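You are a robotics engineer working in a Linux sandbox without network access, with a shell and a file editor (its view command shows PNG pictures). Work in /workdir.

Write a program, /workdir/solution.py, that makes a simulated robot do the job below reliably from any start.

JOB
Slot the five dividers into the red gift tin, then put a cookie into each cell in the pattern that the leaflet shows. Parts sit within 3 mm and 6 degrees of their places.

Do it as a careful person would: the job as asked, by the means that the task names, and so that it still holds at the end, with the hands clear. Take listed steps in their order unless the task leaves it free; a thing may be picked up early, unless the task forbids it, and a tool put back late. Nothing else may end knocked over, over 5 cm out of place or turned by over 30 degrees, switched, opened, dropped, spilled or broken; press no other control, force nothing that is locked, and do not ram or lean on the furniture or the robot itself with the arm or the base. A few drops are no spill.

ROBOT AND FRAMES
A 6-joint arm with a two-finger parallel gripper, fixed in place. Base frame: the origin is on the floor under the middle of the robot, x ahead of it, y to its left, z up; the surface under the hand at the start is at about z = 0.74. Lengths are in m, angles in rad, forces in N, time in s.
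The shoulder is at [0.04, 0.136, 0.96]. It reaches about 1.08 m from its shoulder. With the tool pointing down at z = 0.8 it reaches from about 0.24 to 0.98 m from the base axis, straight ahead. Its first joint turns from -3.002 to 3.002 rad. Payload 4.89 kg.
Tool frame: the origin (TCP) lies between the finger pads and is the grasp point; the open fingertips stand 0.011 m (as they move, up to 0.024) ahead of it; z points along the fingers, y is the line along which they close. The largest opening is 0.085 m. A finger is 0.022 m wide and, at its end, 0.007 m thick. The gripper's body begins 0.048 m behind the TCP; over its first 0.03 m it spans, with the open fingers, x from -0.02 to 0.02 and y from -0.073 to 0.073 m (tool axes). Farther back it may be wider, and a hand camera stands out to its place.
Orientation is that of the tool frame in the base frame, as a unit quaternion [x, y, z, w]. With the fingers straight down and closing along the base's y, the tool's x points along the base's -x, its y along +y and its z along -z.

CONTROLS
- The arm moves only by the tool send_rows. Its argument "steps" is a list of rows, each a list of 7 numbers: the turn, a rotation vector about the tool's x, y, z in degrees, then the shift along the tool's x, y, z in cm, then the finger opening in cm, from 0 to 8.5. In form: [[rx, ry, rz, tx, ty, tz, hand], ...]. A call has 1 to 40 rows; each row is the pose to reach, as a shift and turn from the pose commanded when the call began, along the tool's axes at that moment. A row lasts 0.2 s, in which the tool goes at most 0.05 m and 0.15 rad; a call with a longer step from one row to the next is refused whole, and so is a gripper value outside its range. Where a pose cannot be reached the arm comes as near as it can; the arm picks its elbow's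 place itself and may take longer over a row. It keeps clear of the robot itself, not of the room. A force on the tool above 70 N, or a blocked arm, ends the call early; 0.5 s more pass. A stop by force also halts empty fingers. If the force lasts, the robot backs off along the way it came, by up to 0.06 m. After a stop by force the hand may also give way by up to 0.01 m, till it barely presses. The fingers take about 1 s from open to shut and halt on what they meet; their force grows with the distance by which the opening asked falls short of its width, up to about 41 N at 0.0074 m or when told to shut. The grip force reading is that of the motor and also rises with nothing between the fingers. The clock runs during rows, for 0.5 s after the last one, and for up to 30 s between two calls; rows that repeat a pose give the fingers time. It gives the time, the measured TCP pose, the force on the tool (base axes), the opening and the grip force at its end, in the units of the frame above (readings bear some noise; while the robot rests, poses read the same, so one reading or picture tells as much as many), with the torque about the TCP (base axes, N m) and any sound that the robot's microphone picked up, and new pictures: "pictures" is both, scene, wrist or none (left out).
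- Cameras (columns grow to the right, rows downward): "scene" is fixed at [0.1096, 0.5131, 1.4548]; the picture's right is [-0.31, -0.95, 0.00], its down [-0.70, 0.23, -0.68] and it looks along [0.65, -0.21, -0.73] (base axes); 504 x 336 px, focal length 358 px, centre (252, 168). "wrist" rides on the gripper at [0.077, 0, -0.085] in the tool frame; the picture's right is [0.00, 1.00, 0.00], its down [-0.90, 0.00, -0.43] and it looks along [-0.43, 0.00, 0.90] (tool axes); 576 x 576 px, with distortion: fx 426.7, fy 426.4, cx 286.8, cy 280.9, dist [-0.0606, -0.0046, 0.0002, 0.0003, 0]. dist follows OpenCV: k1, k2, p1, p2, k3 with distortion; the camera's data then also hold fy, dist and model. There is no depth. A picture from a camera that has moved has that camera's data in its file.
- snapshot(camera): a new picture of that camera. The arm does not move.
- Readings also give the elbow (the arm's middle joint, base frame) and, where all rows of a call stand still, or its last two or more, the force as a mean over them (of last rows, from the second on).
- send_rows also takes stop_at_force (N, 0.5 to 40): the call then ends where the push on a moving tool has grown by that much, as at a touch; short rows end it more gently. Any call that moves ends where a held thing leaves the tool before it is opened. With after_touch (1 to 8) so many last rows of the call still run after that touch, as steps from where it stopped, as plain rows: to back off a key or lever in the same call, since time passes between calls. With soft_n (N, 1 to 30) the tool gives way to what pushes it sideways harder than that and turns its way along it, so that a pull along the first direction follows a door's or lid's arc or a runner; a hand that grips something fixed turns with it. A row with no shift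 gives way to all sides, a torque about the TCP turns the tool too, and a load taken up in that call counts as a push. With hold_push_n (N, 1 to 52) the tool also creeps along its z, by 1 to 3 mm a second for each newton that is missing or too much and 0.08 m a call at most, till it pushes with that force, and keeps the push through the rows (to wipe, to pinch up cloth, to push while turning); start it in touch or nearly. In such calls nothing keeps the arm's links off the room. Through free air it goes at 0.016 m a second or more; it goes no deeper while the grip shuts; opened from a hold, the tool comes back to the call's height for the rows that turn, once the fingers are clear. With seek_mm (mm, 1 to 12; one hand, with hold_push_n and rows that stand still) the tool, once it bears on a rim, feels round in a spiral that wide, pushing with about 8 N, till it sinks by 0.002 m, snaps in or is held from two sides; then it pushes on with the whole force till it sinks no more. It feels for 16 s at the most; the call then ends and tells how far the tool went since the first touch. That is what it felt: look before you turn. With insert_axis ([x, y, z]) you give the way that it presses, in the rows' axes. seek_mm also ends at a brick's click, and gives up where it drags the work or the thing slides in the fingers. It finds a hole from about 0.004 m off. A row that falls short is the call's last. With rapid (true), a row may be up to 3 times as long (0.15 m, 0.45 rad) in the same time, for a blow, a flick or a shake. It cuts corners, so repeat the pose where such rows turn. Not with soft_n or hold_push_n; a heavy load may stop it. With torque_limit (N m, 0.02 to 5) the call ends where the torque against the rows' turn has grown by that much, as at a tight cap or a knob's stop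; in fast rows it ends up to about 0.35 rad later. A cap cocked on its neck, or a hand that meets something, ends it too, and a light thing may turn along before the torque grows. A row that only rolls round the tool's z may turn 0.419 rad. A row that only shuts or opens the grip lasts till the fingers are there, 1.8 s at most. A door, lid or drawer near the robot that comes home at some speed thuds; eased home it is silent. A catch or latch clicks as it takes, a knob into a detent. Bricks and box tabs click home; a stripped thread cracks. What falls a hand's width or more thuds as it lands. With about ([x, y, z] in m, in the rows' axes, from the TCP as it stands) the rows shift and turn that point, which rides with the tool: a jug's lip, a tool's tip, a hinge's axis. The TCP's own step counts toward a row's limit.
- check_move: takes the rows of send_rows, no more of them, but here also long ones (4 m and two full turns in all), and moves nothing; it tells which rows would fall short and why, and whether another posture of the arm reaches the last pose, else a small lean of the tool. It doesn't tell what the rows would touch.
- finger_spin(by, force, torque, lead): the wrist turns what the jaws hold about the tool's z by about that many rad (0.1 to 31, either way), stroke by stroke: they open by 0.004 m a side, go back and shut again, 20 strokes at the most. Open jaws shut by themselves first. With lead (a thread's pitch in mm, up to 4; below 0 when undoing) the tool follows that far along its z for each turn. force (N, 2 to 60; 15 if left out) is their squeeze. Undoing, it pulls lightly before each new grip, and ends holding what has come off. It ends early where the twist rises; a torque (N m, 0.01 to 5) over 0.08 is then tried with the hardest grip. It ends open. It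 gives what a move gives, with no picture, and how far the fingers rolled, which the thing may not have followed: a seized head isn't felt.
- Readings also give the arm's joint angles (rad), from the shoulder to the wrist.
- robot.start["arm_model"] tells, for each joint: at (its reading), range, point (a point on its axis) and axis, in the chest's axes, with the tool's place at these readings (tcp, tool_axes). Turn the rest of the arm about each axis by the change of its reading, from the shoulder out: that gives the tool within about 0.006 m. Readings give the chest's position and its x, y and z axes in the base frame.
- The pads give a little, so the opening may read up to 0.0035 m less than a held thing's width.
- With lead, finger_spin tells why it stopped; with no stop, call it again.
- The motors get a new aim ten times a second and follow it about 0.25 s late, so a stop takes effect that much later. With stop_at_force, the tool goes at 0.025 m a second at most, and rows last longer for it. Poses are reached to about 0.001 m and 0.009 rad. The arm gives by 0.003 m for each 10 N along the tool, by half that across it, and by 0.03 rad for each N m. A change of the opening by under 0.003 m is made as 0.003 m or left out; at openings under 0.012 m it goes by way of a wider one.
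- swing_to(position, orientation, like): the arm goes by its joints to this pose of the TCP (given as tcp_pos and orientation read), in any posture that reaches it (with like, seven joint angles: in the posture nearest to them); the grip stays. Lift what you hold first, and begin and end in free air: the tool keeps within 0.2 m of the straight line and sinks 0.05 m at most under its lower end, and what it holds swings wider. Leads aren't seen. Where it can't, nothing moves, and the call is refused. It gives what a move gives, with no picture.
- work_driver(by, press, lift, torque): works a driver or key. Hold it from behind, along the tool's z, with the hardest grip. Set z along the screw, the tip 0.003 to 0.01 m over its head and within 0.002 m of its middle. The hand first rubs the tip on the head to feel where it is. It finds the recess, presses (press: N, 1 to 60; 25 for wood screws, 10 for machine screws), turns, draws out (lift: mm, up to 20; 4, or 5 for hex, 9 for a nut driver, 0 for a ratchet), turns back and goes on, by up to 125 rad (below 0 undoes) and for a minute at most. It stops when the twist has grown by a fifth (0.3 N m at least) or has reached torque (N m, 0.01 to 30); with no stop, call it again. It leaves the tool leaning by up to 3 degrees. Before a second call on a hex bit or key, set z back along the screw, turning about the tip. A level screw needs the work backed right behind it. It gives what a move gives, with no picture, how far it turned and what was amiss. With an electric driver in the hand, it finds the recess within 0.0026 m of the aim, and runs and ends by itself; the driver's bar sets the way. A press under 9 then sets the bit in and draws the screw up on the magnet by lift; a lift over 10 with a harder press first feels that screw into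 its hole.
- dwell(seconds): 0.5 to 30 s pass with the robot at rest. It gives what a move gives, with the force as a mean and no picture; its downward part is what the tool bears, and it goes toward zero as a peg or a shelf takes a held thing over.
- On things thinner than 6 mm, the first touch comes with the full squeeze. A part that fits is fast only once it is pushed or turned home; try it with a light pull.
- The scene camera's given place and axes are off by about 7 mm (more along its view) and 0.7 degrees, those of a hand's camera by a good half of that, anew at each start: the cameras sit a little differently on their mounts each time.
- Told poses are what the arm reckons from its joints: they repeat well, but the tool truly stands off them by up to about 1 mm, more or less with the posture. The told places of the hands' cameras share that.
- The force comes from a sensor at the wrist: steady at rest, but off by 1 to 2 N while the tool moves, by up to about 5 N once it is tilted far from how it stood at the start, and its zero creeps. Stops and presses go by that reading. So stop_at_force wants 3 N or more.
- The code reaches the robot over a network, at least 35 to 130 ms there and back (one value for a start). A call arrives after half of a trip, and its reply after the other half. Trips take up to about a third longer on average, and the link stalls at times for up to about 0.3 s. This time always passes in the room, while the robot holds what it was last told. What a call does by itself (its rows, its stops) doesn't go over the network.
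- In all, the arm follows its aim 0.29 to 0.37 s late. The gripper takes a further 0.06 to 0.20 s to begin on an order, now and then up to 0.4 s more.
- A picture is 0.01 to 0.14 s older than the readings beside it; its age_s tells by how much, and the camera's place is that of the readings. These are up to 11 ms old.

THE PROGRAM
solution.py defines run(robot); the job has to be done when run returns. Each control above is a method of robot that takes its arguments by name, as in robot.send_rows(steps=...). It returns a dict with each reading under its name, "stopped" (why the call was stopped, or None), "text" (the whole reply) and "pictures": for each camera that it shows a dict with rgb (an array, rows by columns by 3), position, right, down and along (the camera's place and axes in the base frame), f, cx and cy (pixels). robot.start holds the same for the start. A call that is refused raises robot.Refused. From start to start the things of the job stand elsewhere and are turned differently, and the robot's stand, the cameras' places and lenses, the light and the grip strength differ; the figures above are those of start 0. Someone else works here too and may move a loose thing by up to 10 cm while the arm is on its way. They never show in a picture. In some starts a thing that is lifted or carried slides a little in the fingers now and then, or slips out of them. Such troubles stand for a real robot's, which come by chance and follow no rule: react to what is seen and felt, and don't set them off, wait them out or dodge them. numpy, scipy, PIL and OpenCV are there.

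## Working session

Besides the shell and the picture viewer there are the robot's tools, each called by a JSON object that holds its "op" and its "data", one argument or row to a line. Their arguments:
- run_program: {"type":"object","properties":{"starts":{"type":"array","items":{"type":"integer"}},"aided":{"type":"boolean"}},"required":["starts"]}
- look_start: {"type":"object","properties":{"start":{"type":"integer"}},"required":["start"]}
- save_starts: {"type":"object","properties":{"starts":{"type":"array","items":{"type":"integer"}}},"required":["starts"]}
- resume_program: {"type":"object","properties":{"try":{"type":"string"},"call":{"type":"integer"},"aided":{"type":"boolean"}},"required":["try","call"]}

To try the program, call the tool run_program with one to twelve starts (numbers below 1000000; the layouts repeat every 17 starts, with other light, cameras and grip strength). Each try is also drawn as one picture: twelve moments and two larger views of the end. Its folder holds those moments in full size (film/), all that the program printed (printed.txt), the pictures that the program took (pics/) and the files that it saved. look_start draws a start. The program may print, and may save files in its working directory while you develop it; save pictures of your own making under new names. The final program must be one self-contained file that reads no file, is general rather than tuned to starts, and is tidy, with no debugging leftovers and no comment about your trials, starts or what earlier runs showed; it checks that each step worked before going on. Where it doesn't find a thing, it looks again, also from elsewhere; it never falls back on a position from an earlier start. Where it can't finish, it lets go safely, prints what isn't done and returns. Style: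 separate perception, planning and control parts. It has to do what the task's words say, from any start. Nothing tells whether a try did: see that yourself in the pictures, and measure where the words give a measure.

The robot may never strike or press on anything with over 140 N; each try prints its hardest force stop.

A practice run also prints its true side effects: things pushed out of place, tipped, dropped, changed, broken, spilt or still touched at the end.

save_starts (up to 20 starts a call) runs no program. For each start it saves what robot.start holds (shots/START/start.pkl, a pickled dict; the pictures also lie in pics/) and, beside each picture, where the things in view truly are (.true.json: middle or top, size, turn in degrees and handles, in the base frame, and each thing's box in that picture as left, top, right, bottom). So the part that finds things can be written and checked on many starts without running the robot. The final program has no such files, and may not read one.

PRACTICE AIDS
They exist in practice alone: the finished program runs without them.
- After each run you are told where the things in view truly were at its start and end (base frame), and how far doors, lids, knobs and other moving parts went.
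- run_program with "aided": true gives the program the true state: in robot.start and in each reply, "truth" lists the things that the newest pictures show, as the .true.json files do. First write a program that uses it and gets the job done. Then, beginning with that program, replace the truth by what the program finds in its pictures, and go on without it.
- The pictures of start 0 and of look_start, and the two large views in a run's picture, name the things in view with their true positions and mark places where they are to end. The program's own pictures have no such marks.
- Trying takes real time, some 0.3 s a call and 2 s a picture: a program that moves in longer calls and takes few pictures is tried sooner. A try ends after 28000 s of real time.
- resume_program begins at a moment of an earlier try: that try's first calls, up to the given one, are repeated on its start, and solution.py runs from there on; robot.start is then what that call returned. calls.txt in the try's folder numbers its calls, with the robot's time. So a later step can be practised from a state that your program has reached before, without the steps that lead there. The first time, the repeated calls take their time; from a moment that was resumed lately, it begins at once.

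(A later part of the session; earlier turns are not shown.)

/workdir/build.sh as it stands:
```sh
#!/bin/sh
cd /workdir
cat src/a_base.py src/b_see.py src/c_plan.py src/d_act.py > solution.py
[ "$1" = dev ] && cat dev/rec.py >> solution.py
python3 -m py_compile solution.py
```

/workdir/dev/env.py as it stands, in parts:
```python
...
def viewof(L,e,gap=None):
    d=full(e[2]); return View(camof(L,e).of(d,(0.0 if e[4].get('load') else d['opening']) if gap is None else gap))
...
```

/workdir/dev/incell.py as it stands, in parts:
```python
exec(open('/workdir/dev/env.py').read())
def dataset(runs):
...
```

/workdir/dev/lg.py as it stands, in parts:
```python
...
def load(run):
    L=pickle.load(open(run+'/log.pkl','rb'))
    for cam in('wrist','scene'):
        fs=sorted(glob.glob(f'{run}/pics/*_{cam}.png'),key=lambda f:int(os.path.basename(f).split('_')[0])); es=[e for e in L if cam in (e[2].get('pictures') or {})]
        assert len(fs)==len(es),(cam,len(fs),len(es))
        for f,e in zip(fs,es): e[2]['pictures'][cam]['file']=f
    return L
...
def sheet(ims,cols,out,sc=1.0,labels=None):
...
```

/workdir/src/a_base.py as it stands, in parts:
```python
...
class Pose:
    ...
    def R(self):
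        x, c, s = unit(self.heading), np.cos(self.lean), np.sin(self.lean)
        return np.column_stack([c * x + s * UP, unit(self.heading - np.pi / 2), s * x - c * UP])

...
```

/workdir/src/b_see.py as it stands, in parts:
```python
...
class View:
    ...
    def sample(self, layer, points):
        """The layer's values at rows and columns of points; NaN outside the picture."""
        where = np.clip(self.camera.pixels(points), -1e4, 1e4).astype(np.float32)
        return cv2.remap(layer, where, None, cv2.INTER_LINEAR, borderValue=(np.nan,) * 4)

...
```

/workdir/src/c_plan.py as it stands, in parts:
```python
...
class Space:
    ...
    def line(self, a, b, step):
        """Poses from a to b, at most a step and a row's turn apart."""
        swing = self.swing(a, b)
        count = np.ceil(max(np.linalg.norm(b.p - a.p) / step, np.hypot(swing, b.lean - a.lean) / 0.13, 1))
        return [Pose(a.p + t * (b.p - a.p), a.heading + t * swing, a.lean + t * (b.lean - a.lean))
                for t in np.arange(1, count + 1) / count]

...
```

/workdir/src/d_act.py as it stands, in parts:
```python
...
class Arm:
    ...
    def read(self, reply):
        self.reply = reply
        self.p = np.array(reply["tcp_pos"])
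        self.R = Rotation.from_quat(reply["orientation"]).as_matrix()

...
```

```bash
cd /workdir && cat dev/env.py dev/score.py dev/events.py; ls
```

```text
import sys; sys.path.insert(0,'/workdir/dev')
from lg import *
exec(''.join(open(f'/workdir/src/{f}.py').read() for f in ('a_base','b_see','c_plan','d_act')))
def camof(L,e):
    hc=HandCamera(full(L[0][2])); hc.error=e[4]['err'].copy(); return hc
def viewof(L,e,gap=None):
    d=full(e[2]); return View(camof(L,e).of(d,(0.0 if e[4].get('load') else d['opening']) if gap is None else gap))
from score import track
def truecookie(T,p):
    c=min([t for t in T if 'cookie' in t['name'] or 'tart' in t['name']],key=lambda t:apart(np.array(t['centre']),p)); return c
def kindof(name): return [k for k in KINDS if k.name==name][0]
def crop(v,p,half=70,sc=2):
    x,y=v.camera.pixels(p); M=np.float32([[sc,0,sc*(half-x)],[0,sc,sc*(half-y)]])
    return cv2.warpAffine(v.camera.lens['rgb'],M,(2*half*sc,2*half*sc),flags=cv2.INTER_CUBIC)
"""usage: score.py RUNPREFIX... ; final errors of the parts from the truth logged in aided runs"""
import sys,glob,pickle,numpy as np
def track(L):
    """the true state of all things after each entry"""
    from scipy.optimize import linear_sum_assignment as lsa
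    cur=[dict(t) for t in L[0][2]['truth']]; out=[]
    for e in L:
        T=e[2].get('truth') or []; cur=list(cur); tcp=e[2].get('tcp_pos')
        for n in {t['name'] for t in T}:
            new=[t for t in T if t['name']==n]; idx=[i for i,t in enumerate(cur) if t['name']==n]
            while len(idx)<len(new): cur.append(new[len(idx)]); idx.append(len(cur)-1)
            if len(new)==len(idx):
                for i,t in zip(idx,new): cur[i]=t
            else:
                C=np.array([[np.linalg.norm(np.subtract(t['centre'],cur[i]['centre'])) for i in idx] for t in new])
                C=np.where(C<0.004,C,1+0.1*C-0.5*np.array([cur[i]['centre'][2]>0.765 for i in idx]))
                for a,b in zip(*lsa(C)): cur[idx[b]]=new[a]
        out.append(cur)
    return out
def final(L): return track(L)[-1]
def score(run):
    L=pickle.load(open(run+'/log.pkl','rb')); T=final(L)
    tin=[t for t in T if t['name']=='gift tin'][0]; st=[e[4] for e in L if e[4] and e[4].get('tin')][-1]
    a=np.radians(tin['yaw']); b=st['tin'][1]; d=(b-a+np.pi/2)%np.pi-np.pi/2
    a=b if abs(d)<np.radians(0.6) else b-d
    R=np.array([[np.cos(a),np.sin(a)],[-np.sin(a),np.cos(a)]]); c=np.array(tin['centre'][:2])
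    t0=[t for t in L[0][2]['truth'] if t['name']=='gift tin'][0]
    dv=[];ck={}
    for t in T:
        u,v=R@(np.array(t['centre'][:2])-c)*1000; z=t['centre'][2]*1000
        if t['name']=='long divider': dv.append((np.hypot(u,v),z-759,t['tilt']))
        elif t['name']=='short divider': dv.append((np.hypot(min(abs(u-k) for k in(-66,-22,22,66)),v),z-759,t['tilt']))
        elif t['name']!='gift tin':
            col=int(np.clip(round(u/44),-2,2)); row=1 if v>0 else -1
            ck[(0 if row>0 else 5)+col+2 if abs(v)<47 and abs(u)<113 else 10+len(ck)]=(t['name'][:3],u-44*col,v-22.4*row,t['tilt'],t['foot_top_z'][0])
    dv=np.array(dv); errs=[np.hypot(x[1],x[2]) for x in ck.values()]
    pat=''.join(ck[i][0][:2] if i in ck else '__' for i in range(10))
    print(run[5:],'t',int(L[-2][2].get('time_s',0)),'tin %.0f'%(1000*np.linalg.norm(c-t0['centre'][:2])),'div %.1f dz %.0f tilt %.0f'%(dv[:,0].max(),abs(dv[:,1]).max(),dv[:,2].max()),'PAT OK' if pat=='snstchpapipipachstsn' else pat,
          'ck',' '.join(('%.1f'%np.hypot(ck[i][1],ck[i][2]))+('*' if np.hypot(ck[i][1],ck[i][2])>3 else '')+('T%d'%ck[i][3] if ck[i][3]>3 else '') for i in sorted(ck)))
    return ck
if __name__=='__main__':
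    for p in sys.argv[1:]:
        for run in sorted(glob.glob(f'runs/{p}*'),key=lambda r:int(r.split('start')[1])): score(run)
import sys,glob,pickle,numpy as np
from scipy.spatial.transform import Rotation as Rot
sys.path.insert(0,'/workdir/dev')
from score import track
for p in sys.argv[1:]:
  for run in sorted(glob.glob(f'runs/{p}*'),key=lambda r:int(r.split('start')[1])):
    L=pickle.load(open(run+'/log.pkl','rb')); ref=None; prevT=None; prevtcp=None
    for i,e in enumerate(L):
        d=e[2]
        if 'tcp_pos' not in d: continue
        p=np.array(d['tcp_pos']); R=Rot.from_quat(d['orientation']).as_matrix(); T=[t for t in d['truth'] if not any(n in t['name'] for n in('sheet','lid','insert','leaflet'))]
        if e[4].get('load') and 'release' not in e[3]:
            t=min([t for t in T if 'tin' not in t['name']] or [None],key=lambda t:t and np.linalg.norm(np.array(t['centre'])-p-0.02*R[:,2]))
            if t:
                rel=R.T@(np.array(t['centre'])-p)*1000
                if ref is None: ref=(rel,t['tilt'],t['name'])
                elif t['name']==ref[2] and (np.linalg.norm(rel-ref[0])>2.2 or abs(t['tilt']-ref[1])>2): print(run[5:],i,'SLIDE',t['name'],e[3][-30:],(rel-ref[0]).round(1),'tilt',t['tilt']); ref=(rel,t['tilt'],t['name'])
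        else: ref=None
        if prevT and not e[4].get('load'):
            for t in T:
                a=[x for x in prevT if x['name']==t['name']]; b=[x for x in T if x['name']==t['name']]
                if len(a)==len(b):
                    o=a[b.index(t)]; dd=np.linalg.norm(np.subtract(t['centre'],o['centre']))
                    if dd>0.006 and o['centre'][2]<0.765: print(run[5:],i,'MOVED',t['name'],e[3][-30:],'%.0f mm'%(1000*dd),'tcp before',(1000*(prevtcp-o['centre'])).round(0),'after',(1000*(p-o['centre'])).round(0))
        prevT,prevtcp=T,p
__pycache__
build.sh
dev
pics
runs
shots
solution.py
src
start0
v
```

```bash
cd /workdir && ./build.sh dev && tail -5 solution.py
```

```text
    r=_Rec(robot)
    try:
        _run(r)
        if 'truth' in robot.start: r.snapshot(camera='scene')
    finally: _pk.dump(r.log,open('log.pkl','wb'))
```

{"op": "run_program", "data": {
  "starts": [8,11,16,14],
  "aided": true
}}

```text
start 8: the program ran to its end; ended at 530 s after 226 calls; force stops 0; side effects: none; picture: runs/024_start8/film.png
truly, at the start (base frame, m): gift tin middle [0.867, 0.425, 0.752], turned -44.0 degrees; long divider middle [0.899, 0.216, 0.761], turned 45.0 degrees; short divider middle [0.802, 0.312, 0.761], turned 45.0 degrees; short divider middle [0.826, 0.288, 0.761], turned 45.0 degrees; short divider middle [0.851, 0.264, 0.761], turned 45.0 degrees; short divider middle [0.875, 0.24, 0.761], turned 45.0 degrees; pineapple tart middle [0.522, 0.546, 0.755], turned -92.0 degrees; pineapple tart middle [0.576, 0.522, 0.755], turned -123.0 degrees; pandan cookie middle [0.567, 0.643, 0.752], turned 74.0 degrees; pandan cookie middle [0.624, 0.619, 0.752], turned 29.0 degrees; chocolate cashew cookie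 middle [0.478, 0.449, 0.754], turned 127.0 degrees; chocolate cashew cookie middle [0.533, 0.425, 0.754], turned -139.0 degrees; strawberry cookie middle [0.545, 0.594, 0.752], turned 100.0 degrees; strawberry cookie middle [0.601, 0.571, 0.752], turned -106.0 degrees; snow cookie middle [0.5, 0.499, 0.754], turned 144.0 degrees; snow cookie middle [0.555, 0.47, 0.754], turned 13.0 degrees
truly, at the end (base frame, m): gift tin middle [0.867, 0.427, 0.752], turned -44.0 degrees; long divider middle [0.868, 0.426, 0.759], turned -44.0 degrees; short divider middle [0.915, 0.381, 0.759], turned 46.0 degrees; short divider middle [0.852, 0.442, 0.759], turned 47.0 degrees; short divider middle [0.819, 0.472, 0.759], turned 46.0 degrees; pineapple tart middle [0.788, 0.471, 0.755], turned -91.0 degrees; pineapple tart middle [0.944, 0.383, 0.755], turned -121.0 degrees; pandan cookie middle [0.82, 0.441, 0.752], turned 79.0 degrees; pandan cookie middle [0.914, 0.412, 0.752], turned 31.0 degrees; chocolate cashew cookie middle [0.851, 0.41, 0.754], turned 132.0 degrees; chocolate cashew cookie middle [0.882, 0.442, 0.754], turned -133.0 degrees; strawberry cookie middle [0.885, 0.382, 0.752], turned 106.0 degrees; strawberry cookie middle [0.85, 0.474, 0.752], turned -101.0 degrees; snow cookie middle [0.819, 0.504, 0.754], turned 145.0 degrees; snow cookie middle [0.916, 0.35, 0.754], turned 18.0 degrees; cookie sheet middle [0.55, 0.534, 0.744], turned -25.0 degrees
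snow  [-0.4 -0. ]; straw [-0.8 -2.4]; straw [-0.  -2.4]; straw [ 0.  -2.4]; straw [-0.  -2.4]; straw [ 0.  -2.4]; straw [-0.  -2.4]; choco [-0.4  0.8]; panda [-0.4  0.4]; pinea [0.  0.8]; pinea [2.8 1.2]; pinea [2.8 1.2]; pinea [2.8 1.2]; pinea [2.8 1.2]; pinea [2.8 1.2]; pinea [2.8 1.2]; panda [0.4 0.8]; choco [-1.2  0.4]; straw [0.8 0. ]; snow  [ 0.4 -0.4]; Not done: cell 6

start 11: the program ran to its end; ended at 444 s after 205 calls; force stops 0; side effects: none; picture: runs/024_start11/film.png
truly, at the start (base frame, m): gift tin middle [0.683, 0.581, 0.752], turned 36.0 degrees; long divider middle [0.899, 0.287, 0.761], turned 45.0 degrees; short divider middle [0.802, 0.383, 0.761], turned 45.0 degrees; short divider middle [0.826, 0.359, 0.761], turned 45.0 degrees; short divider middle [0.851, 0.335, 0.761], turned 45.0 degrees; short divider middle [0.875, 0.311, 0.761], turned 45.0 degrees; pineapple tart middle [0.541, 0.729, 0.755], turned -122.0 degrees; pineapple tart middle [0.576, 0.68, 0.755], turned -153.0 degrees; pandan cookie middle [0.629, 0.79, 0.752], turned 44.0 degrees; pandan cookie middle [0.666, 0.74, 0.752], turned -1.0 degrees; chocolate cashew cookie middle [0.454, 0.667, 0.754], turned 97.0 degrees; chocolate cashew cookie middle [0.489, 0.618, 0.754], turned -169.0 degrees; strawberry cookie middle [0.585, 0.759, 0.752], turned 69.0 degrees; strawberry cookie middle [0.622, 0.71, 0.752], turned -136.0 degrees; snow cookie middle [0.499, 0.699, 0.754], turned 114.0 degrees; snow cookie middle [0.531, 0.647, 0.754], turned -18.0 degrees
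truly, at the end (base frame, m): gift tin middle [0.682, 0.58, 0.752], turned 36.0 degrees; long divider middle [0.682, 0.58, 0.759], turned 36.0 degrees; short divider middle [0.629, 0.542, 0.759], turned 126.0 degrees; short divider middle [0.664, 0.567, 0.759], turned 126.0 degrees; short divider middle [0.7, 0.593, 0.759], turned 126.0 degrees; short divider middle [0.735, 0.619, 0.759], turned 126.0 degrees; pineapple tart middle [0.739, 0.651, 0.755], turned -132.0 degrees; pineapple tart middle [0.626, 0.512, 0.755], turned -163.0 degrees; pandan cookie middle [0.704, 0.623, 0.752], turned 36.0 degrees; pandan cookie middle [0.66, 0.537, 0.752], turned -10.0 degrees; chocolate cashew cookie middle [0.669, 0.598, 0.754], turned 91.0 degrees; chocolate cashew cookie middle [0.695, 0.562, 0.754], turned -174.0 degrees; strawberry cookie middle [0.731, 0.587, 0.752], turned 64.0 degrees; strawberry cookie middle [0.634, 0.572, 0.752], turned -145.0 degrees; snow cookie middle [0.767, 0.614, 0.754], turned 103.0 degrees; snow cookie middle [0.598, 0.546, 0.754], turned -22.0 degrees
Setback: the short divider 2 was not seen in the rack
snow  [-1.2 -0. ]; straw [-1.2 -0.4]; choco [-1.2 -0.4]; panda [-0.8 -0.4]; pinea [-0.4  1.2]; pinea [ 2.4 -0.4]; pinea [ 2.4 -0. ]; pinea [ 2.4 -0. ]; pinea [ 2.4 -0. ]; pinea [2.4 0. ]; pinea [2.4 0. ]; panda [-0.8 -0. ]; choco [-0.4 -0.8]; straw [-1.2 -1.2]; snow  [ 0.8 -0.8]; The dividers and the cookies are in place.

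start 16: the program ran to its end; ended at 498 s after 222 calls; force stops 0; side effects: none; picture: runs/024_start16/film.png
truly, at the start (base frame, m): gift tin middle [0.878, 0.431, 0.752], turned 137.0 degrees; long divider middle [1.005, 0.11, 0.761], turned 45.0 degrees; short divider middle [0.909, 0.206, 0.761], turned 45.0 degrees; short divider middle [0.933, 0.182, 0.761], turned 45.0 degrees; short divider middle [0.957, 0.158, 0.761], turned 45.0 degrees; short divider middle [0.981, 0.134, 0.761], turned 45.0 degrees; pineapple tart middle [0.605, 0.49, 0.755], turned -111.0 degrees; pineapple tart middle [0.649, 0.45, 0.755], turned -142.0 degrees; pandan cookie middle [0.68, 0.567, 0.752], turned 55.0 degrees; pandan cookie middle [0.726, 0.525, 0.752], turned 10.0 degrees; chocolate cashew cookie middle [0.532, 0.413, 0.754], turned 108.0 degrees; chocolate cashew cookie middle [0.576, 0.372, 0.754], turned -158.0 degrees; strawberry cookie middle [0.643, 0.528, 0.752], turned 80.0 degrees; strawberry cookie middle [0.688, 0.488, 0.752], turned -125.0 degrees; snow cookie middle [0.57, 0.453, 0.754], turned 125.0 degrees; snow cookie middle [0.611, 0.408, 0.754], turned -7.0 degrees
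truly, at the end (base frame, m): gift tin middle [0.88, 0.43, 0.752], turned 137.0 degrees; long divider middle [0.88, 0.429, 0.759], turned -43.0 degrees; short divider middle [0.928, 0.385, 0.759], turned 47.0 degrees; short divider middle [0.896, 0.415, 0.759], turned 47.0 degrees; short divider middle [0.864, 0.445, 0.759], turned 47.0 degrees; short divider middle [0.831, 0.474, 0.759], turned 47.0 degrees; pineapple tart middle [0.957, 0.389, 0.755], turned -138.0 degrees; pineapple tart middle [0.8, 0.473, 0.755], turned -135.0 degrees; pandan cookie middle [0.832, 0.443, 0.752], turned 45.0 degrees; pandan cookie middle [0.927, 0.415, 0.752], turned 17.0 degrees; chocolate cashew cookie middle [0.866, 0.414, 0.754], turned 104.0 degrees; chocolate cashew cookie middle [0.895, 0.446, 0.754], turned -160.0 degrees; strawberry cookie middle [0.898, 0.384, 0.752], turned 77.0 degrees; strawberry cookie middle [0.863, 0.478, 0.752], turned -125.0 degrees; snow cookie middle [0.831, 0.508, 0.754], turned 129.0 degrees; snow cookie middle [0.929, 0.354, 0.754], turned -7.0 degrees
Setback: stopped in row 5: the held thing left the tool; the commanded pose is now the measured one
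snow  [-0.4  0. ]; straw [-0.8 -1.6]; choco [-1.2 -0.4]; panda [-0.4  0.8]; Setback: the pineapple tart is no longer where it was seen
pinea [2.  0.4]; pinea [0.4 0.8]; pinea [ 3.6 -1.2]; pinea [ 3.6 -1.2]; pinea [ 3.6 -1.2]; pinea [ 3.6 -1.2]; pinea [ 3.6 -1.2]; pinea [ 3.6 -1.2]; panda [-0.8  0.8]; choco [-0.4  0.4]; straw [ 0.8 -1.6]; snow  [ 0.8 -1.2]; Not done: cell 6

start 14: the program ran to its end; ended at 563 s after 249 calls; force stops 0; side effects: none; picture: runs/024_start14/film.png
truly, at the start (base frame, m): gift tin middle [0.759, 0.518, 0.752], turned 77.0 degrees; long divider middle [0.934, 0.251, 0.761], turned 45.0 degrees; short divider middle [0.838, 0.347, 0.761], turned 45.0 degrees; short divider middle [0.862, 0.323, 0.761], turned 45.0 degrees; short divider middle [0.886, 0.299, 0.761], turned 45.0 degrees; short divider middle [0.91, 0.275, 0.761], turned 45.0 degrees; pineapple tart middle [0.544, 0.652, 0.755], turned -120.0 degrees; pineapple tart middle [0.581, 0.605, 0.755], turned -151.0 degrees; pandan cookie middle [0.629, 0.717, 0.752], turned 46.0 degrees; pandan cookie middle [0.668, 0.669, 0.752], turned 1.0 degrees; chocolate cashew cookie middle [0.46, 0.587, 0.754], turned 99.0 degrees; chocolate cashew cookie middle [0.498, 0.539, 0.754], turned -167.0 degrees; strawberry cookie middle [0.587, 0.684, 0.752], turned 72.0 degrees; strawberry cookie middle [0.626, 0.637, 0.752], turned -134.0 degrees; snow cookie middle [0.503, 0.621, 0.754], turned 117.0 degrees; snow cookie middle [0.538, 0.57, 0.754], turned -15.0 degrees
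truly, at the end (base frame, m): gift tin middle [0.762, 0.518, 0.752], turned 77.0 degrees; long divider middle [0.762, 0.518, 0.759], turned 77.0 degrees; short divider middle [0.748, 0.454, 0.759], turned -13.0 degrees; short divider middle [0.758, 0.497, 0.759], turned -12.0 degrees; short divider middle [0.767, 0.539, 0.759], turned -12.0 degrees; short divider middle [0.777, 0.582, 0.759], turned -12.0 degrees; pineapple tart middle [0.76, 0.608, 0.755], turned -117.0 degrees; pineapple tart middle [0.767, 0.431, 0.755], turned -149.0 degrees; pandan cookie middle [0.749, 0.565, 0.752], turned 47.0 degrees; pandan cookie middle [0.775, 0.47, 0.752], turned 27.0 degrees; chocolate cashew cookie middle [0.783, 0.514, 0.754], turned 104.0 degrees; chocolate cashew cookie middle [0.739, 0.523, 0.754], turned -160.0 degrees; strawberry cookie middle [0.792, 0.558, 0.752], turned 77.0 degrees; strawberry cookie middle [0.73, 0.48, 0.752], turned -133.0 degrees; snow cookie middle [0.802, 0.6, 0.754], turned 119.0 degrees; snow cookie middle [0.722, 0.437, 0.754], turned -27.0 degrees
snow  [-0.  -0.4]; straw [-1.2  0.8]; choco [-1.6  1.2]; choco [-1.2  1.2]; panda [-1.6  0.4]; pinea [-0.   3.6]; pinea [0.  2.4]; pinea [0.  0.4]; pinea [ 4.  -1.2]; pinea [ 3.6 -1.2]; pinea [ 3.6 -1.2]; pinea [ 4.  -1.2]; pinea [ 3.6 -1.2]; pinea [ 3.6 -1.2]; Setback: the pandan cookie is no longer where it was seen
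panda [ 0.  -0.8]; choco [0.  0.8]; straw [0.8 2. ]; straw [0.8 2. ]; straw [0.8 2. ]; straw [0.8 2. ]; straw [0.8 2. ]; straw [0.8 2. ]; snow  [0.8 1.2]; Not done: cell 6
```

```bash
cd /workdir && python3 dev/score.py 024; python3 dev/events.py 024; cat dev/lg.py; cat > dev/calls.py <<'E'
import sys,pickle,numpy as np
run=sys.argv[1]; a,b=int(sys.argv[2]),int(sys.argv[3])
L=pickle.load(open(f'runs/{run}/log.pkl','rb'))
for i,e in enumerate(L):
    if a<=i<=b:
        d=e[2]; g=e[4].get('goal') if e[4] else None
        print(i,e[3][-40:],'p',np.round(1000*np.array(d.get('tcp_pos',[0,0,0])),1),'goal',g and (np.round(1000*g[0],1),round(np.degrees(g[1])),round(np.degrees(g[2]))),'op %.1f'%(1000*d.get('opening',0)),'F',np.round(d.get('wrist_force',[0,0,0]),1),'n',len(e[1].get('steps',[])),(d.get('stopped') or '')[:60])
E
python3 - <<'E'
import pickle
L=pickle.load(open('/workdir/runs/024_start8/log.pkl','rb'))
print([i for i,e in enumerate(L) if 'centre' in e[3] and 'feel' in e[3]])
E
```

```text
024_start8 t 529 tin 2 div 1.4 dz 0 tilt 0 PAT OK ck 0.6 2.1 0.9 0.3 0.4 2.3 1.1 1.3 0.7 0.5 245.8* 231.9*
024_start11 t 443 tin 1 div 0.9 dz 0 tilt 0 PAT OK ck 0.5 0.8 0.2 1.1 1.6 2.7 1.1 0.2 0.8 0.8 151.2* 190.3*
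024_start14 t 563 tin 3 div 1.0 dz 0 tilt 0 PAT OK ck 1.6 0.3 1.2 1.4 0.8 4.8* 1.1 1.3 2.8 2.1
024_start16 t 497 tin 2 div 1.3 dz 0 tilt 2 PAT OK ck 0.4 1.2 1.3 0.9 0.8 3.7* 1.4 0.5 1.6 1.6 172.5* 193.8* 322.8*
024_start14 38 SLIDE short divider tin/sight_tin/look/travel/move [-0.3  0.2  4.3] tilt 6
024_start14 41 SLIDE short divider slot_in/feel [ 1.4 -0.3 -2.5] tilt 0
024_start14 52 SLIDE short divider tin/sight_tin/look/travel/move [-0.   0.3  3.2] tilt 4
024_start14 55 SLIDE short divider slot_in/feel [ 0.8  0.1 -2. ] tilt 0
024_start14 66 SLIDE short divider tin/sight_tin/look/travel/move [2.5 0.2 0.2] tilt 0
024_start14 182 MOVED pandan cookie l/grip_cookie/look/travel/move 51 mm tcp before [-50.  47.  78.] after [ 2. -1. 44.]
024_start16 37 SLIDE short divider slot_in/move [-2.7  0.4 29.3] tilt 0
024_start16 44 SLIDE short divider slot_in/move [-1.   0.6  2.3] tilt 3
024_start16 48 SLIDE short divider slot_in/feel [ 1.2 -0.4 -0.8] tilt 0
024_start16 118 MOVED pineapple tart l/grip_cookie/look/travel/move 73 mm tcp before [48. 49. 81.] after [-0.  1. 42.]
import pickle,glob,cv2,numpy as np,json,os
from scipy.spatial.transform import Rotation as Rot
np.set_printoptions(precision=4,suppress=True,linewidth=220)
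def load(run):
    L=pickle.load(open(run+'/log.pkl','rb'))
    for cam in('wrist','scene'):
        fs=sorted(glob.glob(f'{run}/pics/*_{cam}.png'),key=lambda f:int(os.path.basename(f).split('_')[0])); es=[e for e in L if cam in (e[2].get('pictures') or {})]
        assert len(fs)==len(es),(cam,len(fs),len(es))
        for f,e in zip(fs,es): e[2]['pictures'][cam]['file']=f
    return L
def full(d):
    e=dict(d); e['pictures']={k:dict(v,rgb=cv2.imread(v['file'])[:,:,::-1].copy()) for k,v in (d.get('pictures') or {}).items()}; return e
def sheet(ims,cols,out,sc=1.0,labels=None):
    o=[]
    for i,im in enumerate(ims):
        im=cv2.resize(np.ascontiguousarray(im[:,:,::-1]),None,fx=sc,fy=sc,interpolation=cv2.INTER_AREA if sc<1 else cv2.INTER_CUBIC)
        if labels: cv2.putText(im,str(labels[i]),(3,14),0,0.45,(0,255,255),1)
        o.append(im)
    h=max(i.shape[0] for i in o); w=max(i.shape[1] for i in o)
    o=[cv2.copyMakeBorder(i,0,h-i.shape[0],0,w-i.shape[1],0) for i in o]
    while len(o)%cols: o.append(np.zeros_like(o[0]))
    cv2.imwrite(out,np.vstack([np.hstack(o[i:i+cols]) for i in range(0,len(o),cols)]))
[88, 93, 98, 103, 108, 155, 156, 157, 161, 162, 163, 167, 168, 169, 173, 174, 175, 179, 180, 181]
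```

```bash
cd /workdir && python3 dev/calls.py 024_start8 84 96; python3 dev/calls.py 024_start8 150 166; python3 dev/calls.py 024_start16 33 50
```

```text
84 fill/approach_tin/move p [882.9 380.7 797.6] goal (array([882.7, 380.7, 798. ]), 227, 0) op 29.6 F [-1.   0.2  1.1] n 4 
85 fill/release/grip p [882.9 380.8 797.7] goal None op 36.0 F [-0.8  0.1  0.8] n 3 
86 centre/sight_cell/look/travel/move p [842.4 435.4 833.1] goal (array([842.5, 435.3, 832.7]), 307, 5) op 36.0 F [-0.6  0.5  0.5] n 15 
87 centre/travel/move p [883.9 382.3 804.9] goal (array([883.9, 382.5, 805. ]), -43, 0) op 17.9 F [-1.1 -0.2  0.6] n 6 
88 centre/feel p [884.1 382.4 791. ] goal (array([883.9, 382.5, 786. ]), -43, 0) op 17.9 F [-1.8  0.1  1.2] n 7 stopped in row 7: the force on the tool changed by as much a
89 centre/rise/move p [884.  382.4 839.6] goal (array([883.9, 382.5, 840. ]), -43, 0) op 17.9 F [-1.1  0.2  0.1] n 6 
90 centre/sight_cell/look/travel/move p [831.8 427.9 832.9] goal (array([832. , 428. , 832.7]), -43, 5) op 17.9 F [-1.1 -1.   0.2] n 6 
91 centre/sight_cell/look/travel/move p [813.3 378.1 872.5] goal (array([813.4, 377.7, 872.7]), 2, 5) op 17.9 F [-0.8 -0.2  0. ] n 10 
92 centre/travel/move p [884.7 382.5 804.9] goal (array([884.7, 382.1, 805. ]), -43, 0) op 17.9 F [-0.3  0.4  0.8] n 10 
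93 centre/feel p [885.2 382.8 791. ] goal (array([884.7, 382.1, 786. ]), -43, 0) op 17.9 F [-1.1  0.1  1.4] n 7 stopped in row 7: the force on the tool changed by as much a
94 centre/rise/move p [884.6 382.3 839.5] goal (array([884.7, 382.2, 840. ]), -43, 0) op 17.9 F [-0.7  0.1 -0.5] n 6 
95 centre/sight_cell/look/travel/move p [832.4 427.3 833. ] goal (array([832.7, 427.6, 832.7]), -43, 5) op 17.9 F [-0.7 -0.1  0.8] n 6 
96 centre/sight_cell/look/travel/move p [813.9 377.1 873.1] goal (array([813.5, 377.4, 872.7]), 3, 5) op 17.9 F [-1.2 -0.3  0.3] n 10 
150 fill/approach_tin/travel/move p [944.6 380.7 811.9] goal (array([944.4, 380.8, 812. ]), 227, -14) op 30.0 F [-0.7 -0.6  1.1] n 4 
151 fill/approach_tin/move p [944.5 380.6 799.7] goal (array([944.4, 380.8, 800. ]), 227, -14) op 30.0 F [-1.6 -1.4  0.9] n 3 
152 fill/release/grip p [944.5 380.6 799.7] goal None op 36.0 F [-1.3 -1.2  0.8] n 3 
153 centre/sight_cell/look/travel/move p [878.1 397.8 835.8] goal (array([878.4, 397.3, 836.2]), 347, 5) op 36.0 F [-0.8 -0.6  1.2] n 21 
154 centre/travel/move p [941.2 381.4 806.5] goal (array([940.9, 381.1, 807. ]), -133, -14) op 17.9 F [-0.9 -1.4  0.4] n 20 
155 centre/feel p [940.7 380.6 793.9] goal (array([940.9, 381.1, 794. ]), 227, -14) op 17.9 F [-0.2 -1.4  1. ] n 5 
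156 centre/feel p [941.3 381.1 792. ] goal (array([940.9, 381.1, 781. ]), 227, -14) op 17.9 F [-2.1 -1.9  2.4] n 14 stopped in row 4: the force on the tool changed by as much a
157 centre/feel p [943.4 379.1 791.8] goal (array([943.3, 378.8, 792.1]), 227, -14) op 17.9 F [-1.7 -0.8  1.2] n 4 
158 centre/rise/move p [943.  379.1 840.2] goal (array([943.3, 378.8, 840. ]), 227, -14) op 17.9 F [-0.9 -1.7  0.6] n 5 
159 centre/sight_cell/look/travel/move p [878.6 397.7 836.3] goal (array([878.4, 397.7, 836.2]), 347, 5) op 17.9 F [-0.6 -0.5  0.7] n 20 
160 centre/travel/move p [941.1 380.6 806.7] goal (array([941.1, 381. , 807. ]), -133, -14) op 17.9 F [-1.1 -0.8  1.8] n 20 
161 centre/feel p [941.  380.5 794.2] goal (array([941.1, 381. , 794. ]), 227, -14) op 17.9 F [-1.3 -1.2  2. ] n 5 
162 centre/feel p [941.1 380.5 792.1] goal (array([941.1, 381. , 781. ]), 227, -14) op 17.9 F [-1.  -1.3  2.2] n 14 stopped in row 7: the force on the tool changed by as much a
163 centre/feel p [943.7 378.8 792.2] goal (array([943.4, 378.8, 792.1]), 227, -14) op 17.9 F [-1.  -0.3  1. ] n 4 
164 centre/rise/move p [944.2 378.8 839.7] goal (array([943.4, 378.8, 840. ]), 227, -14) op 17.9 F [-1.  -1.4  0.6] n 5 
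165 centre/sight_cell/look/travel/move p [878.4 397.8 836.1] goal (array([878.6, 397.8, 836.2]), 347, 5) op 17.9 F [-1.2 -0.2  0.8] n 20 
166 centre/travel/move p [940.7 380.8 807. ] goal (array([941. , 380.9, 807. ]), -133, -14) op 17.9 F [-1.  -1.7  1. ] n 20 
33 slot_in/sight_divider/look/travel/move p [916.5 167.7 836.6] goal (array([917. , 168.3, 836.9]), 45, 5) op 19.9 F [0.2 0.4 0.3] n 10 
34 slot_in/grip_divider/travel/move p [916.6 167.2 808.8] goal (array([916.5, 166.9, 808.9]), 45, 5) op 19.9 F [ 0.5  0.4 -0.3] n 4 
35 slot_in/grip_divider/feel p [916.2 166.8 787.1] goal (array([916.5, 166.9, 786.9]), 45, 5) op 19.9 F [ 0.4  0.3 -0.1] n 5 
36 slot_in/grip_divider/take/grip p [916.2 166.8 787.2] goal None op 2.3 F [0.4 0.2 0.2] n 3 
37 slot_in/move p [916.  167.1 816.6] goal (array([916.5, 166.9, 816.9]), 45, 5) op 0.0 F [ 0.5  0.1 -1. ] n 5 stopped in row 5: the held thing left the tool; the commande
38 let_go/release/grip p [916.  167.  816.7] goal None op 14.1 F [ 0.1  0.1 -1. ] n 3 
39 let_go/rise/move p [916.  166.6 840. ] goal (array([916. , 167.1, 840. ]), 45, 5) op 14.1 F [ 0.2  0.4 -0.4] n 3 
40 slot_in/sight_divider/look/travel/move p [917.1 168.5 837. ] goal (array([917. , 168.3, 836.9]), 45, 5) op 19.9 F [ 0.1 -0.2 -0.2] n 4 
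41 slot_in/grip_divider/travel/move p [916.2 166.8 808.6] goal (array([916. , 166.9, 808.9]), 45, 5) op 19.9 F [0.4 0.3 0.3] n 4 
42 slot_in/grip_divider/feel p [916.4 166.8 786.9] goal (array([916. , 166.9, 786.9]), 45, 5) op 19.9 F [0.6 0.  0.4] n 5 
43 slot_in/grip_divider/take/grip p [916.4 166.9 787.1] goal None op 2.3 F [-0.1  0.   0.3] n 3 
44 slot_in/move p [916.5 166.9 817.5] goal (array([916. , 166.9, 816.9]), 45, 5) op 2.3 F [ 0.3  0.4 -0.9] n 5 
45 /approach_tin/sight_tin/look/travel/move p [878.6 399.7 846.7] goal (array([878.4, 400.4, 846.9]), 47, 5) op 2.3 F [ 0.5 -0.4 -0.4] n 11 
46 slot_in/approach_tin/travel/move p [878.6 399.8 838.9] goal (array([878.6, 399.8, 838.9]), 47, 5) op 2.3 F [ 0.2  0.1 -0.1] n 4 
47 slot_in/approach_tin/move p [878.3 399.7 826.4] goal (array([878.6, 399.8, 826.9]), 47, 5) op 2.3 F [ 0.  -0.4  0. ] n 4 
48 slot_in/feel p [879.7 400.  786.5] goal (array([878.5, 399.7, 774.9]), 47, 5) op 2.3 F [-0.3  0.4  1.7] n 11 stopped in row 11: the force on the tool changed by as much 
49 slot_in/release/grip p [878.7 399.5 785.5] goal None op 14.1 F [ 0.1  0.3 -0.1] n 3 
50 slot_in/press_home/rise/move p [878.7 399.6 839.1] goal (array([878.5, 399.7, 840. ]), 47, 5) op 14.1 F [ 0.5  0.4 -0.6] n 6 
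```

```bash
cd /workdir && cat dev/exp_nudge.py; ls runs | tail -20; for f in runs/023*/printed.txt; do echo $f; cat $f | head -70; done
```

```text
def run(robot):
    import pickle
    sp=Space(dict(robot.start,arm_model={k:np.array(v) for k,v in MODEL.items()}))
    arm=Arm(robot,sp); out=[]; tin=Place(np.array(TIN[0]),TIN[1])
    arm.move(Pose(at_height(arm.p,0.95)-0.15*at_height(arm.p,0),arm.pose.heading),opening=0.042,pictures='both')
    def true(name,p):
        return min([t for t in arm.reply['truth'] if t['name']==name],key=lambda t:apart(np.array(t['centre']),p))
    rng=np.random.default_rng(SEED)
    try:
      for name,idx in JOBS:
        kind=[k for k in KINDS if name in k.name][0]; name=kind.name
        c=at_height(true(name,np.zeros(3))['centre'],FLOOR_Z); hold=Hold(0,0,0.003,0.022); mid=cell_of(idx,tin)
        h0=sp.azimuth(Pose(mid,0))+np.pi; h=h0+wrap(tin.angle-h0,np.pi/2)
        take=hold.pose(c,h); arm.travel(take.raised(0.03),opening=0.042,pictures='wrist')
        take=hold.pose(at_height(true(name,c)['centre'],FLOOR_Z),h); arm.move(take.raised(0.03)); arm.feel(take,5); arm.grip(0.027)
        put=hold.pose(over_cell(idx,tin),h); arm.travel(put.raised(0.012)); arm.move(put,step=0.006,pictures='wrist'); arm.grip(0.036)
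        sign=1
        for var in VARS*REP:
            lean,opening,axis,rise=var
            a=true(name,mid); p=at_height(a['centre'],FLOOR_Z)
            ax=unit(h+(np.pi/2 if axis=='y' else 0)); off=(p-mid)@ax
            way=-off*ax if abs(off)>0.0028 else (rng.choice([-1,1])*0.005-off)*ax
            play=0.0205-0.001-(opening/2000+0.007); Y=unit(h+np.pi/2); X=unit(h)
            at=mid+np.clip((p-mid)@X,-0.006,0.006)*X+np.clip((p-mid)@Y,-play,play)*Y
            H=Hold(np.radians(lean),0,0,0.0235 if opening<5 else 0.023)
            top=H.pose(at+kind.height*UP,h)
            if not sp.allows(top,margin=0.002): continue
            arm.move(top.raised(0.018),opening=opening/1000); arm.move(top.raised(0.002),step=0.008); f0=np.array(arm.reply['wrist_force'])
            st=arm.send(sp.line(arm.pose,top.raised(-0.010),0.001),stop_at_force=3); f1=np.array(arm.reply['wrist_force'])-f0
            z=arm.p[2]-top.p[2]; b=true(name,mid); tin0=true('gift tin',mid)['centre']
            start=arm.pose.raised(rise/1000)
            st2=arm.send([start]+sp.line(start,start.shifted(way),0.001),stop_at_force=6); f2=np.array(arm.reply['wrist_force'])-f0; m=true(name,mid)
            arm.move(arm.pose.raised(0.03),step=0.01); e=true(name,mid); u=way/np.linalg.norm(way); d=(np.array(e['centre'])-p)*1000
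            print(name[:4],var,'off %.0f ask %.0f got %.0f side %.0f | z %.1f'%(off*1000,1000*np.linalg.norm(way),d@u,np.cross(u,d)[2],z*1000),'T' if st else '-','S' if st2 else '-',f1.round(0),f2.round(0),'tilt',b['tilt'],m['tilt'],e['tilt'],'tin %.0f'%(1000*apart(np.array(tin0),np.array(true('gift tin',mid)['centre']))))
    finally: pass
018_start9
019_start0
019_start2
020_start11
020_start16
020_start2
020_start8
021_start0
021_start16
021_start3
021_start8
022_start0
022_start16
022_start3
022_start8
023_start2
024_start11
024_start14
024_start16
024_start8
runs/023_start2/printed.txt
pine (0, 18, 'y', 0) off -0 ask 5 got 4 side 1 | z -3.1 T - [ 0. -0.  0.] [ 1. -1.  2.] tilt 0 0 0 tin 3
pine (0, 18, 'y', 0) off -5 ask 5 got 4 side 0 | z -1.7 T - [ 0. -0.  0.] [-1.  1.  3.] tilt 0 0 0 tin 1
pine (-14, 18, 'y', 0) off -1 ask 6 got 6 side 1 | z -5.2 T - [0. 0. 0.] [-1.  0. -0.] tilt 0 0 0 tin 2
pine (-14, 18, 'y', 0) off 5 ask 5 got 4 side 0 | z -4.4 T - [ 0.  0. -1.] [ 0. -0. -0.] tilt 0 0 0 tin 1
pine (0, 0, 'y', 0) off 1 ask 4 got 4 side 0 | z -0.4 T - [-0.  0.  1.] [-1. -0.  0.] tilt 0 0 0 tin 0
pine (0, 0, 'x', 0) off -0 ask 5 got 1 side -0 | z -0.4 T - [-1.  0.  1.] [ 0.  0. -0.] tilt 0 0 0 tin 0
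pine (0, 18, 'x', 0) off 1 ask 6 got 2 side 1 | z -2.9 T - [0. 0. 0.] [-1. -1.  1.] tilt 0 0 0 tin 1
pine (-14, 18, 'x', 0) off -1 ask 4 got 2 side 1 | z -5.5 T - [ 0. -0.  0.] [-0. -1.  0.] tilt 0 0 0 tin 0
pine (0, 18, 'y', 0) off 4 ask 4 got 4 side 0 | z -3.0 T - [0. 0. 0.] [ 2. -1.  2.] tilt 0 0 0 tin 0
pine (0, 18, 'y', 0) off 0 ask 5 got 5 side 0 | z -3.0 T - [ 0. -0. -0.] [-0.  1.  1.] tilt 0 0 0 tin 0
pine (-14, 18, 'y', 0) off 5 ask 5 got 5 side 0 | z -4.6 T - [ 0.  0. -0.] [ 2. -1.  2.] tilt 0 0 0 tin 1
pine (-14, 18, 'y', 0) off 0 ask 5 got 3 side -1 | z -4.6 T - [-0.  0.  0.] [-1.  1.  2.] tilt 0 0 0 tin 0
pine (0, 0, 'y', 0) off 4 ask 4 got 1 side -0 | z -0.1 T - [-0.  1.  1.] [ 0.  0. -0.] tilt 0 0 0 tin 0
pine (0, 0, 'x', 0) off -2 ask 3 got 0 side 0 | z -0.3 T - [-0.  0. -0.] [-0. -0. -1.] tilt 0 0 0 tin 0
pine (0, 18, 'x', 0) off -2 ask 3 got 0 side 0 | z -1.9 T - [0. 0. 0.] [-0.  0. -0.] tilt 0 0 0 tin 0
pine (-14, 18, 'x', 0) off -2 ask 7 got 0 side 0 | z -5.5 T - [0. 0. 0.] [ 1.  0. -0.] tilt 0 0 0 tin 0
snow (0, 18, 'y', 0) off -0 ask 5 got 4 side 0 | z -1.9 T - [0. 0. 1.] [ 1. -1.  3.] tilt 0 0 0 tin 0
snow (0, 18, 'y', 0) off -4 ask 4 got 3 side -0 | z -1.8 T - [0. 1. 0.] [-2.  1.  2.] tilt 0 0 0 tin 1
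snow (-14, 18, 'y', 0) off -1 ask 4 got 3 side -0 | z -4.8 T - [0. 0. 0.] [ 0. -0. -0.] tilt 0 0 0 tin 0
snow (-14, 18, 'y', 0) off -4 ask 4 got 4 side 0 | z -4.5 T - [0. 0. 1.] [-0.  1.  2.] tilt 0 0 0 tin 0
snow (0, 0, 'y', 0) off -0 ask 5 got 0 side 0 | z 0.2 T - [-0.  1.  0.] [-1.  0. -0.] tilt 0 0 0 tin 0
snow (0, 0, 'x', 0) off -1 ask 4 got 0 side 0 | z 0.2 T - [ 0. -0.  1.] [ 0. -0. -0.] tilt 0 0 0 tin 0
snow (0, 18, 'x', 0) off -1 ask 4 got 1 side 1 | z -2.0 T - [-1.  0.  0.] [-0.  0. -0.] tilt 0 0 0 tin 0
snow (-14, 18, 'x', 0) off -1 ask 6 got 1 side 1 | z -4.4 T - [-0. -0.  0.] [-0.  1. -1.] tilt 0 0 0 tin 0
snow (0, 18, 'y', 0) off -0 ask 5 got 5 side 0 | z -1.7 T - [0. 0. 1.] [-1.  0.  2.] tilt 0 0 0 tin 2
snow (0, 18, 'y', 0) off 5 ask 5 got 5 side 0 | z -1.9 T - [-0.  0.  0.] [ 0. -0.  2.] tilt 0 0 0 tin 0
snow (-14, 18, 'y', 0) off -0 ask 5 got 3 side -1 | z -3.5 T - [-1.  0.  0.] [-0. -1.  0.] tilt 0 0 0 tin 2
snow (-14, 18, 'y', 0) off -4 ask 4 got 2 side 1 | z -4.1 T - [-0. -0.  0.] [-0.  0.  1.] tilt 0 0 0 tin 0
snow (0, 0, 'y', 0) off -1 ask 4 got 0 side -0 | z 0.3 T - [-0.  0.  1.] [-0.  0. -0.] tilt 0 0 0 tin 0
snow (0, 0, 'x', 0) off -2 ask 7 got 1 side -0 | z 0.2 T - [ 0. -0.  1.] [-0.  0. -0.] tilt 0 0 0 tin 0
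snow (0, 18, 'x', 0) off -1 ask 6 got 2 side 1 | z -2.3 T - [0. 1. 1.] [ 0.  0. -0.] tilt 0 0 0 tin 0
snow (-14, 18, 'x', 0) off 1 ask 4 got 0 side 0 | z -4.1 T - [0. 0. 1.] [ 0.  0. -0.] tilt 0 0 0 tin 0
pand (0, 18, 'y', 0) off -0 ask 5 got 3 side -0 | z 0.0 T - [-1.  0.  1.] [-1.  1.  2.] tilt 0 0 0 tin 0
pand (0, 18, 'y', 0) off 2 ask 3 got 1 side 1 | z -0.2 T - [0. 0. 0.] [ 0.  1. -1.] tilt 0 0 0 tin 0
pand (-14, 18, 'y', 0) off 3 ask 3 got 1 side -0 | z -1.8 T - [ 0. -0.  1.] [ 0. -1.  0.] tilt 0 0 0 tin 0
pand (-14, 18, 'y', 0) off 2 ask 7 got 6 side 1 | z -1.6 T - [-0. -0.  1.] [ 2. -1.  2.] tilt 0 0 0 tin 5
pand (0, 0, 'y', 0) off -4 ask 4 got 0 side 0 | z 0.2 T - [0. 0. 1.] [-1.  0.  0.] tilt 0 0 0 tin 0
pand (0, 0, 'x', 0) off 2 ask 7 got 3 side -0 | z 0.3 T - [ 0. -0.  0.] [-0. -0. -0.] tilt 0 0 0 tin 0
pand (0, 18, 'x', 0) off -1 ask 6 got 1 side -0 | z -0.2 T - [0. 0. 1.] [ 1. -1. -0.] tilt 0 0 0 tin 0
pand (-14, 18, 'x', 0) off 0 ask 5 got 4 side 0 | z -1.6 T - [0. 0. 0.] [-0. -0. -0.] tilt 0 0 0 tin 0
pand (0, 18, 'y', 0) off -4 ask 4 got 2 side 1 | z 0.0 T - [0. 0. 1.] [-1.  1.  2.] tilt 0 0 0 tin 1
pand (0, 18, 'y', 0) off -2 ask 3 got 1 side -0 | z 0.2 T - [ 1. -0.  0.] [ 0. -1. -1.] tilt 1 0 0 tin 0
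pand (-14, 18, 'y', 0) off -3 ask 3 got 2 side 1 | z -1.7 T - [0. 0. 1.] [-1. -0.  0.] tilt 0 0 0 tin 0
pand (-14, 18, 'y', 0) off -1 ask 4 got 1 side -0 | z -1.7 T - [-0.  0.  1.] [ 0. -0.  0.] tilt 0 0 0 tin 0
pand (0, 0, 'y', 0) off -3 ask 2 got 1 side 1 | z 0.2 T - [0. 0. 1.] [ 0. -0.  0.] tilt 0 0 0 tin 0
pand (0, 0, 'x', 0) off -4 ask 4 got 1 side 1 | z 0.1 T - [0. 0. 1.] [ 0.  0. -1.] tilt 0 0 0 tin 0
pand (0, 18, 'x', 0) off -3 ask 3 got 1 side -0 | z -0.1 T - [0. 0. 1.] [-0.  0. -0.] tilt 0 0 0 tin 0
pand (-14, 18, 'x', 0) off -2 ask 7 got 0 side 0 | z -1.8 T - [-0. -0.  0.] [ 1.  1. -1.] tilt 0 0 0 tin 0
```

```bash
cd /workdir && python3 - <<'E'
import pickle,numpy as np
L=pickle.load(open('/workdir/runs/024_start8/log.pkl','rb'))
for i in (88,156,157):
    print(i,L[i][2].get('stopped'),L[i][2]['torque'],L[i-1][2]['torque'])
print(L[0][2]['truth'][0]); print([t for t in L[0][2]['truth'] if 'pine' in t['name']][0]); print([t for t in L[0][2]['truth'] if 'straw' in t['name']][0])
E
ls runs/024_start8 runs/024_start8/film
```

```text
88 stopped in row 7: the force on the tool changed by as much as was asked; the commanded pose now lies on the row's line, as far along as the tool got [-0.03, -0.24, 0.01] [0.01, -0.15, 0.0]
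156 stopped in row 4: the force on the tool changed by as much as was asked; the commanded pose now lies on the row's line, as far along as the tool got [0.19, -0.24, -0.03] [0.15, 0.0, 0.02]
157 None [0.08, -0.23, -0.05] [0.19, -0.24, -0.03]
{'name': 'gift tin', 'centre': [0.867, 0.425, 0.752], 'size': [0.226, 0.094, 0.024], 'yaw': -44.0, 'tilt': 0, 'foot_top_z': [0.74, 0.764]}
{'name': 'pineapple tart', 'centre': [0.522, 0.546, 0.755], 'size': [0.029, 0.029, 0.022], 'yaw': -92.0, 'tilt': 0, 'foot_top_z': [0.744, 0.765]}
{'name': 'strawberry cookie', 'centre': [0.545, 0.594, 0.752], 'size': [0.029, 0.029, 0.016], 'yaw': 100.0, 'tilt': 0, 'foot_top_z': [0.744, 0.76]}
runs/024_start8:
calls.txt
film
film.png
log.pkl
pics
printed.txt
solution.py

runs/024_start8/film:
00_0s.png
01_3s.png
02_37s.png
03_74s.png
04_98s.png
05_127s.png
06_166s.png
07_212s.png
08_266s.png
09_373s.png
10_464s.png
11_530s.png
```

View /workdir/runs/023_start2/film.png

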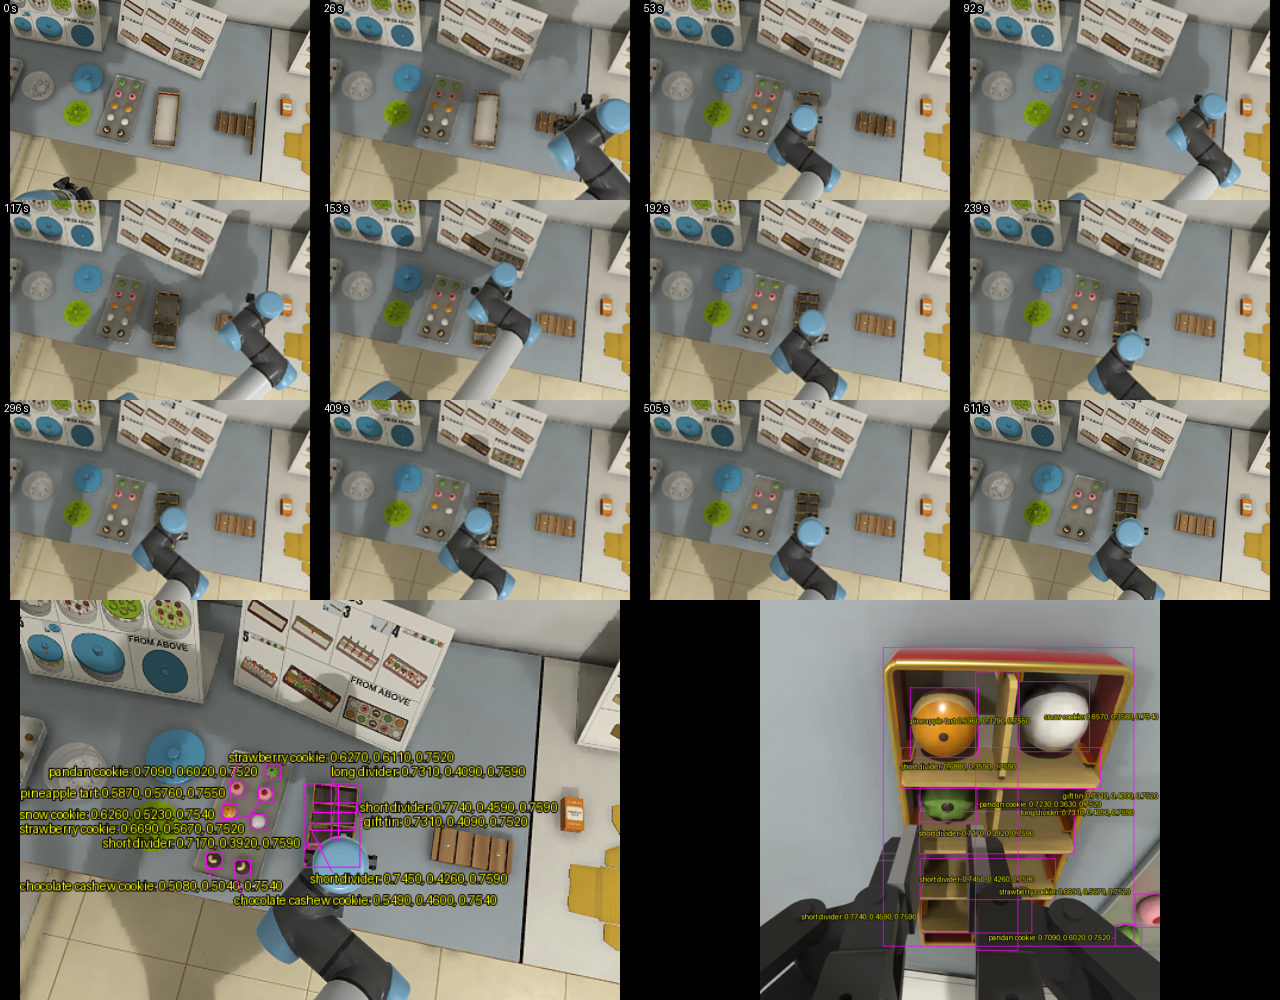

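```bash
cd /workdir && cat > /tmp/prof.py <<'E'
exec(open('/workdir/dev/env.py').read())
L=load('runs/024_start8')
es=[e for e in L if 'wrist' in (e[2].get('pictures') or {}) and e[4] and abs(e[2]['opening']-0.018)<0.0005]
e=es[3]; v=viewof(L,e); d=e[2]; p=np.array(d['tcp_pos']); R=Rot.from_quat(d['orientation']).as_matrix()
ims=[]
for x in (0.011,0.0):
    y=np.arange(-0.04,0.04,0.0001); z=np.arange(-0.03,0.03,0.0001)
    P=p+x*R[:,0]+y[None,:,None]*R[:,1]+z[:,None,None]*R[:,2]
    im=np.nan_to_num(v.sample(v.rgb,P)); im=np.clip(255*(im/255)**0.6,0,255).astype(np.uint8).copy()
    for k in range(-40,40,5):
        cv2.line(im,(400+10*k,0),(400+10*k,600),(255,0,0) if k%10==0 else (0,200,200),1) if abs(k) in(0,10,15,20,25) else 0
    for k in range(-30,30,5): cv2.putText(im,str(k),(0,300+10*k),0,0.4,(255,255,0)); cv2.line(im,(20,300+10*k),(780,300+10*k),(0,255,0),1) if k%10==0 else 0
    ims.append(im)
sheet(ims+[cv2.resize(v.camera.lens['rgb'],(600,600))],2,'v/prof.png')
E
python3 /tmp/prof.py
```

```text
(no output)
```

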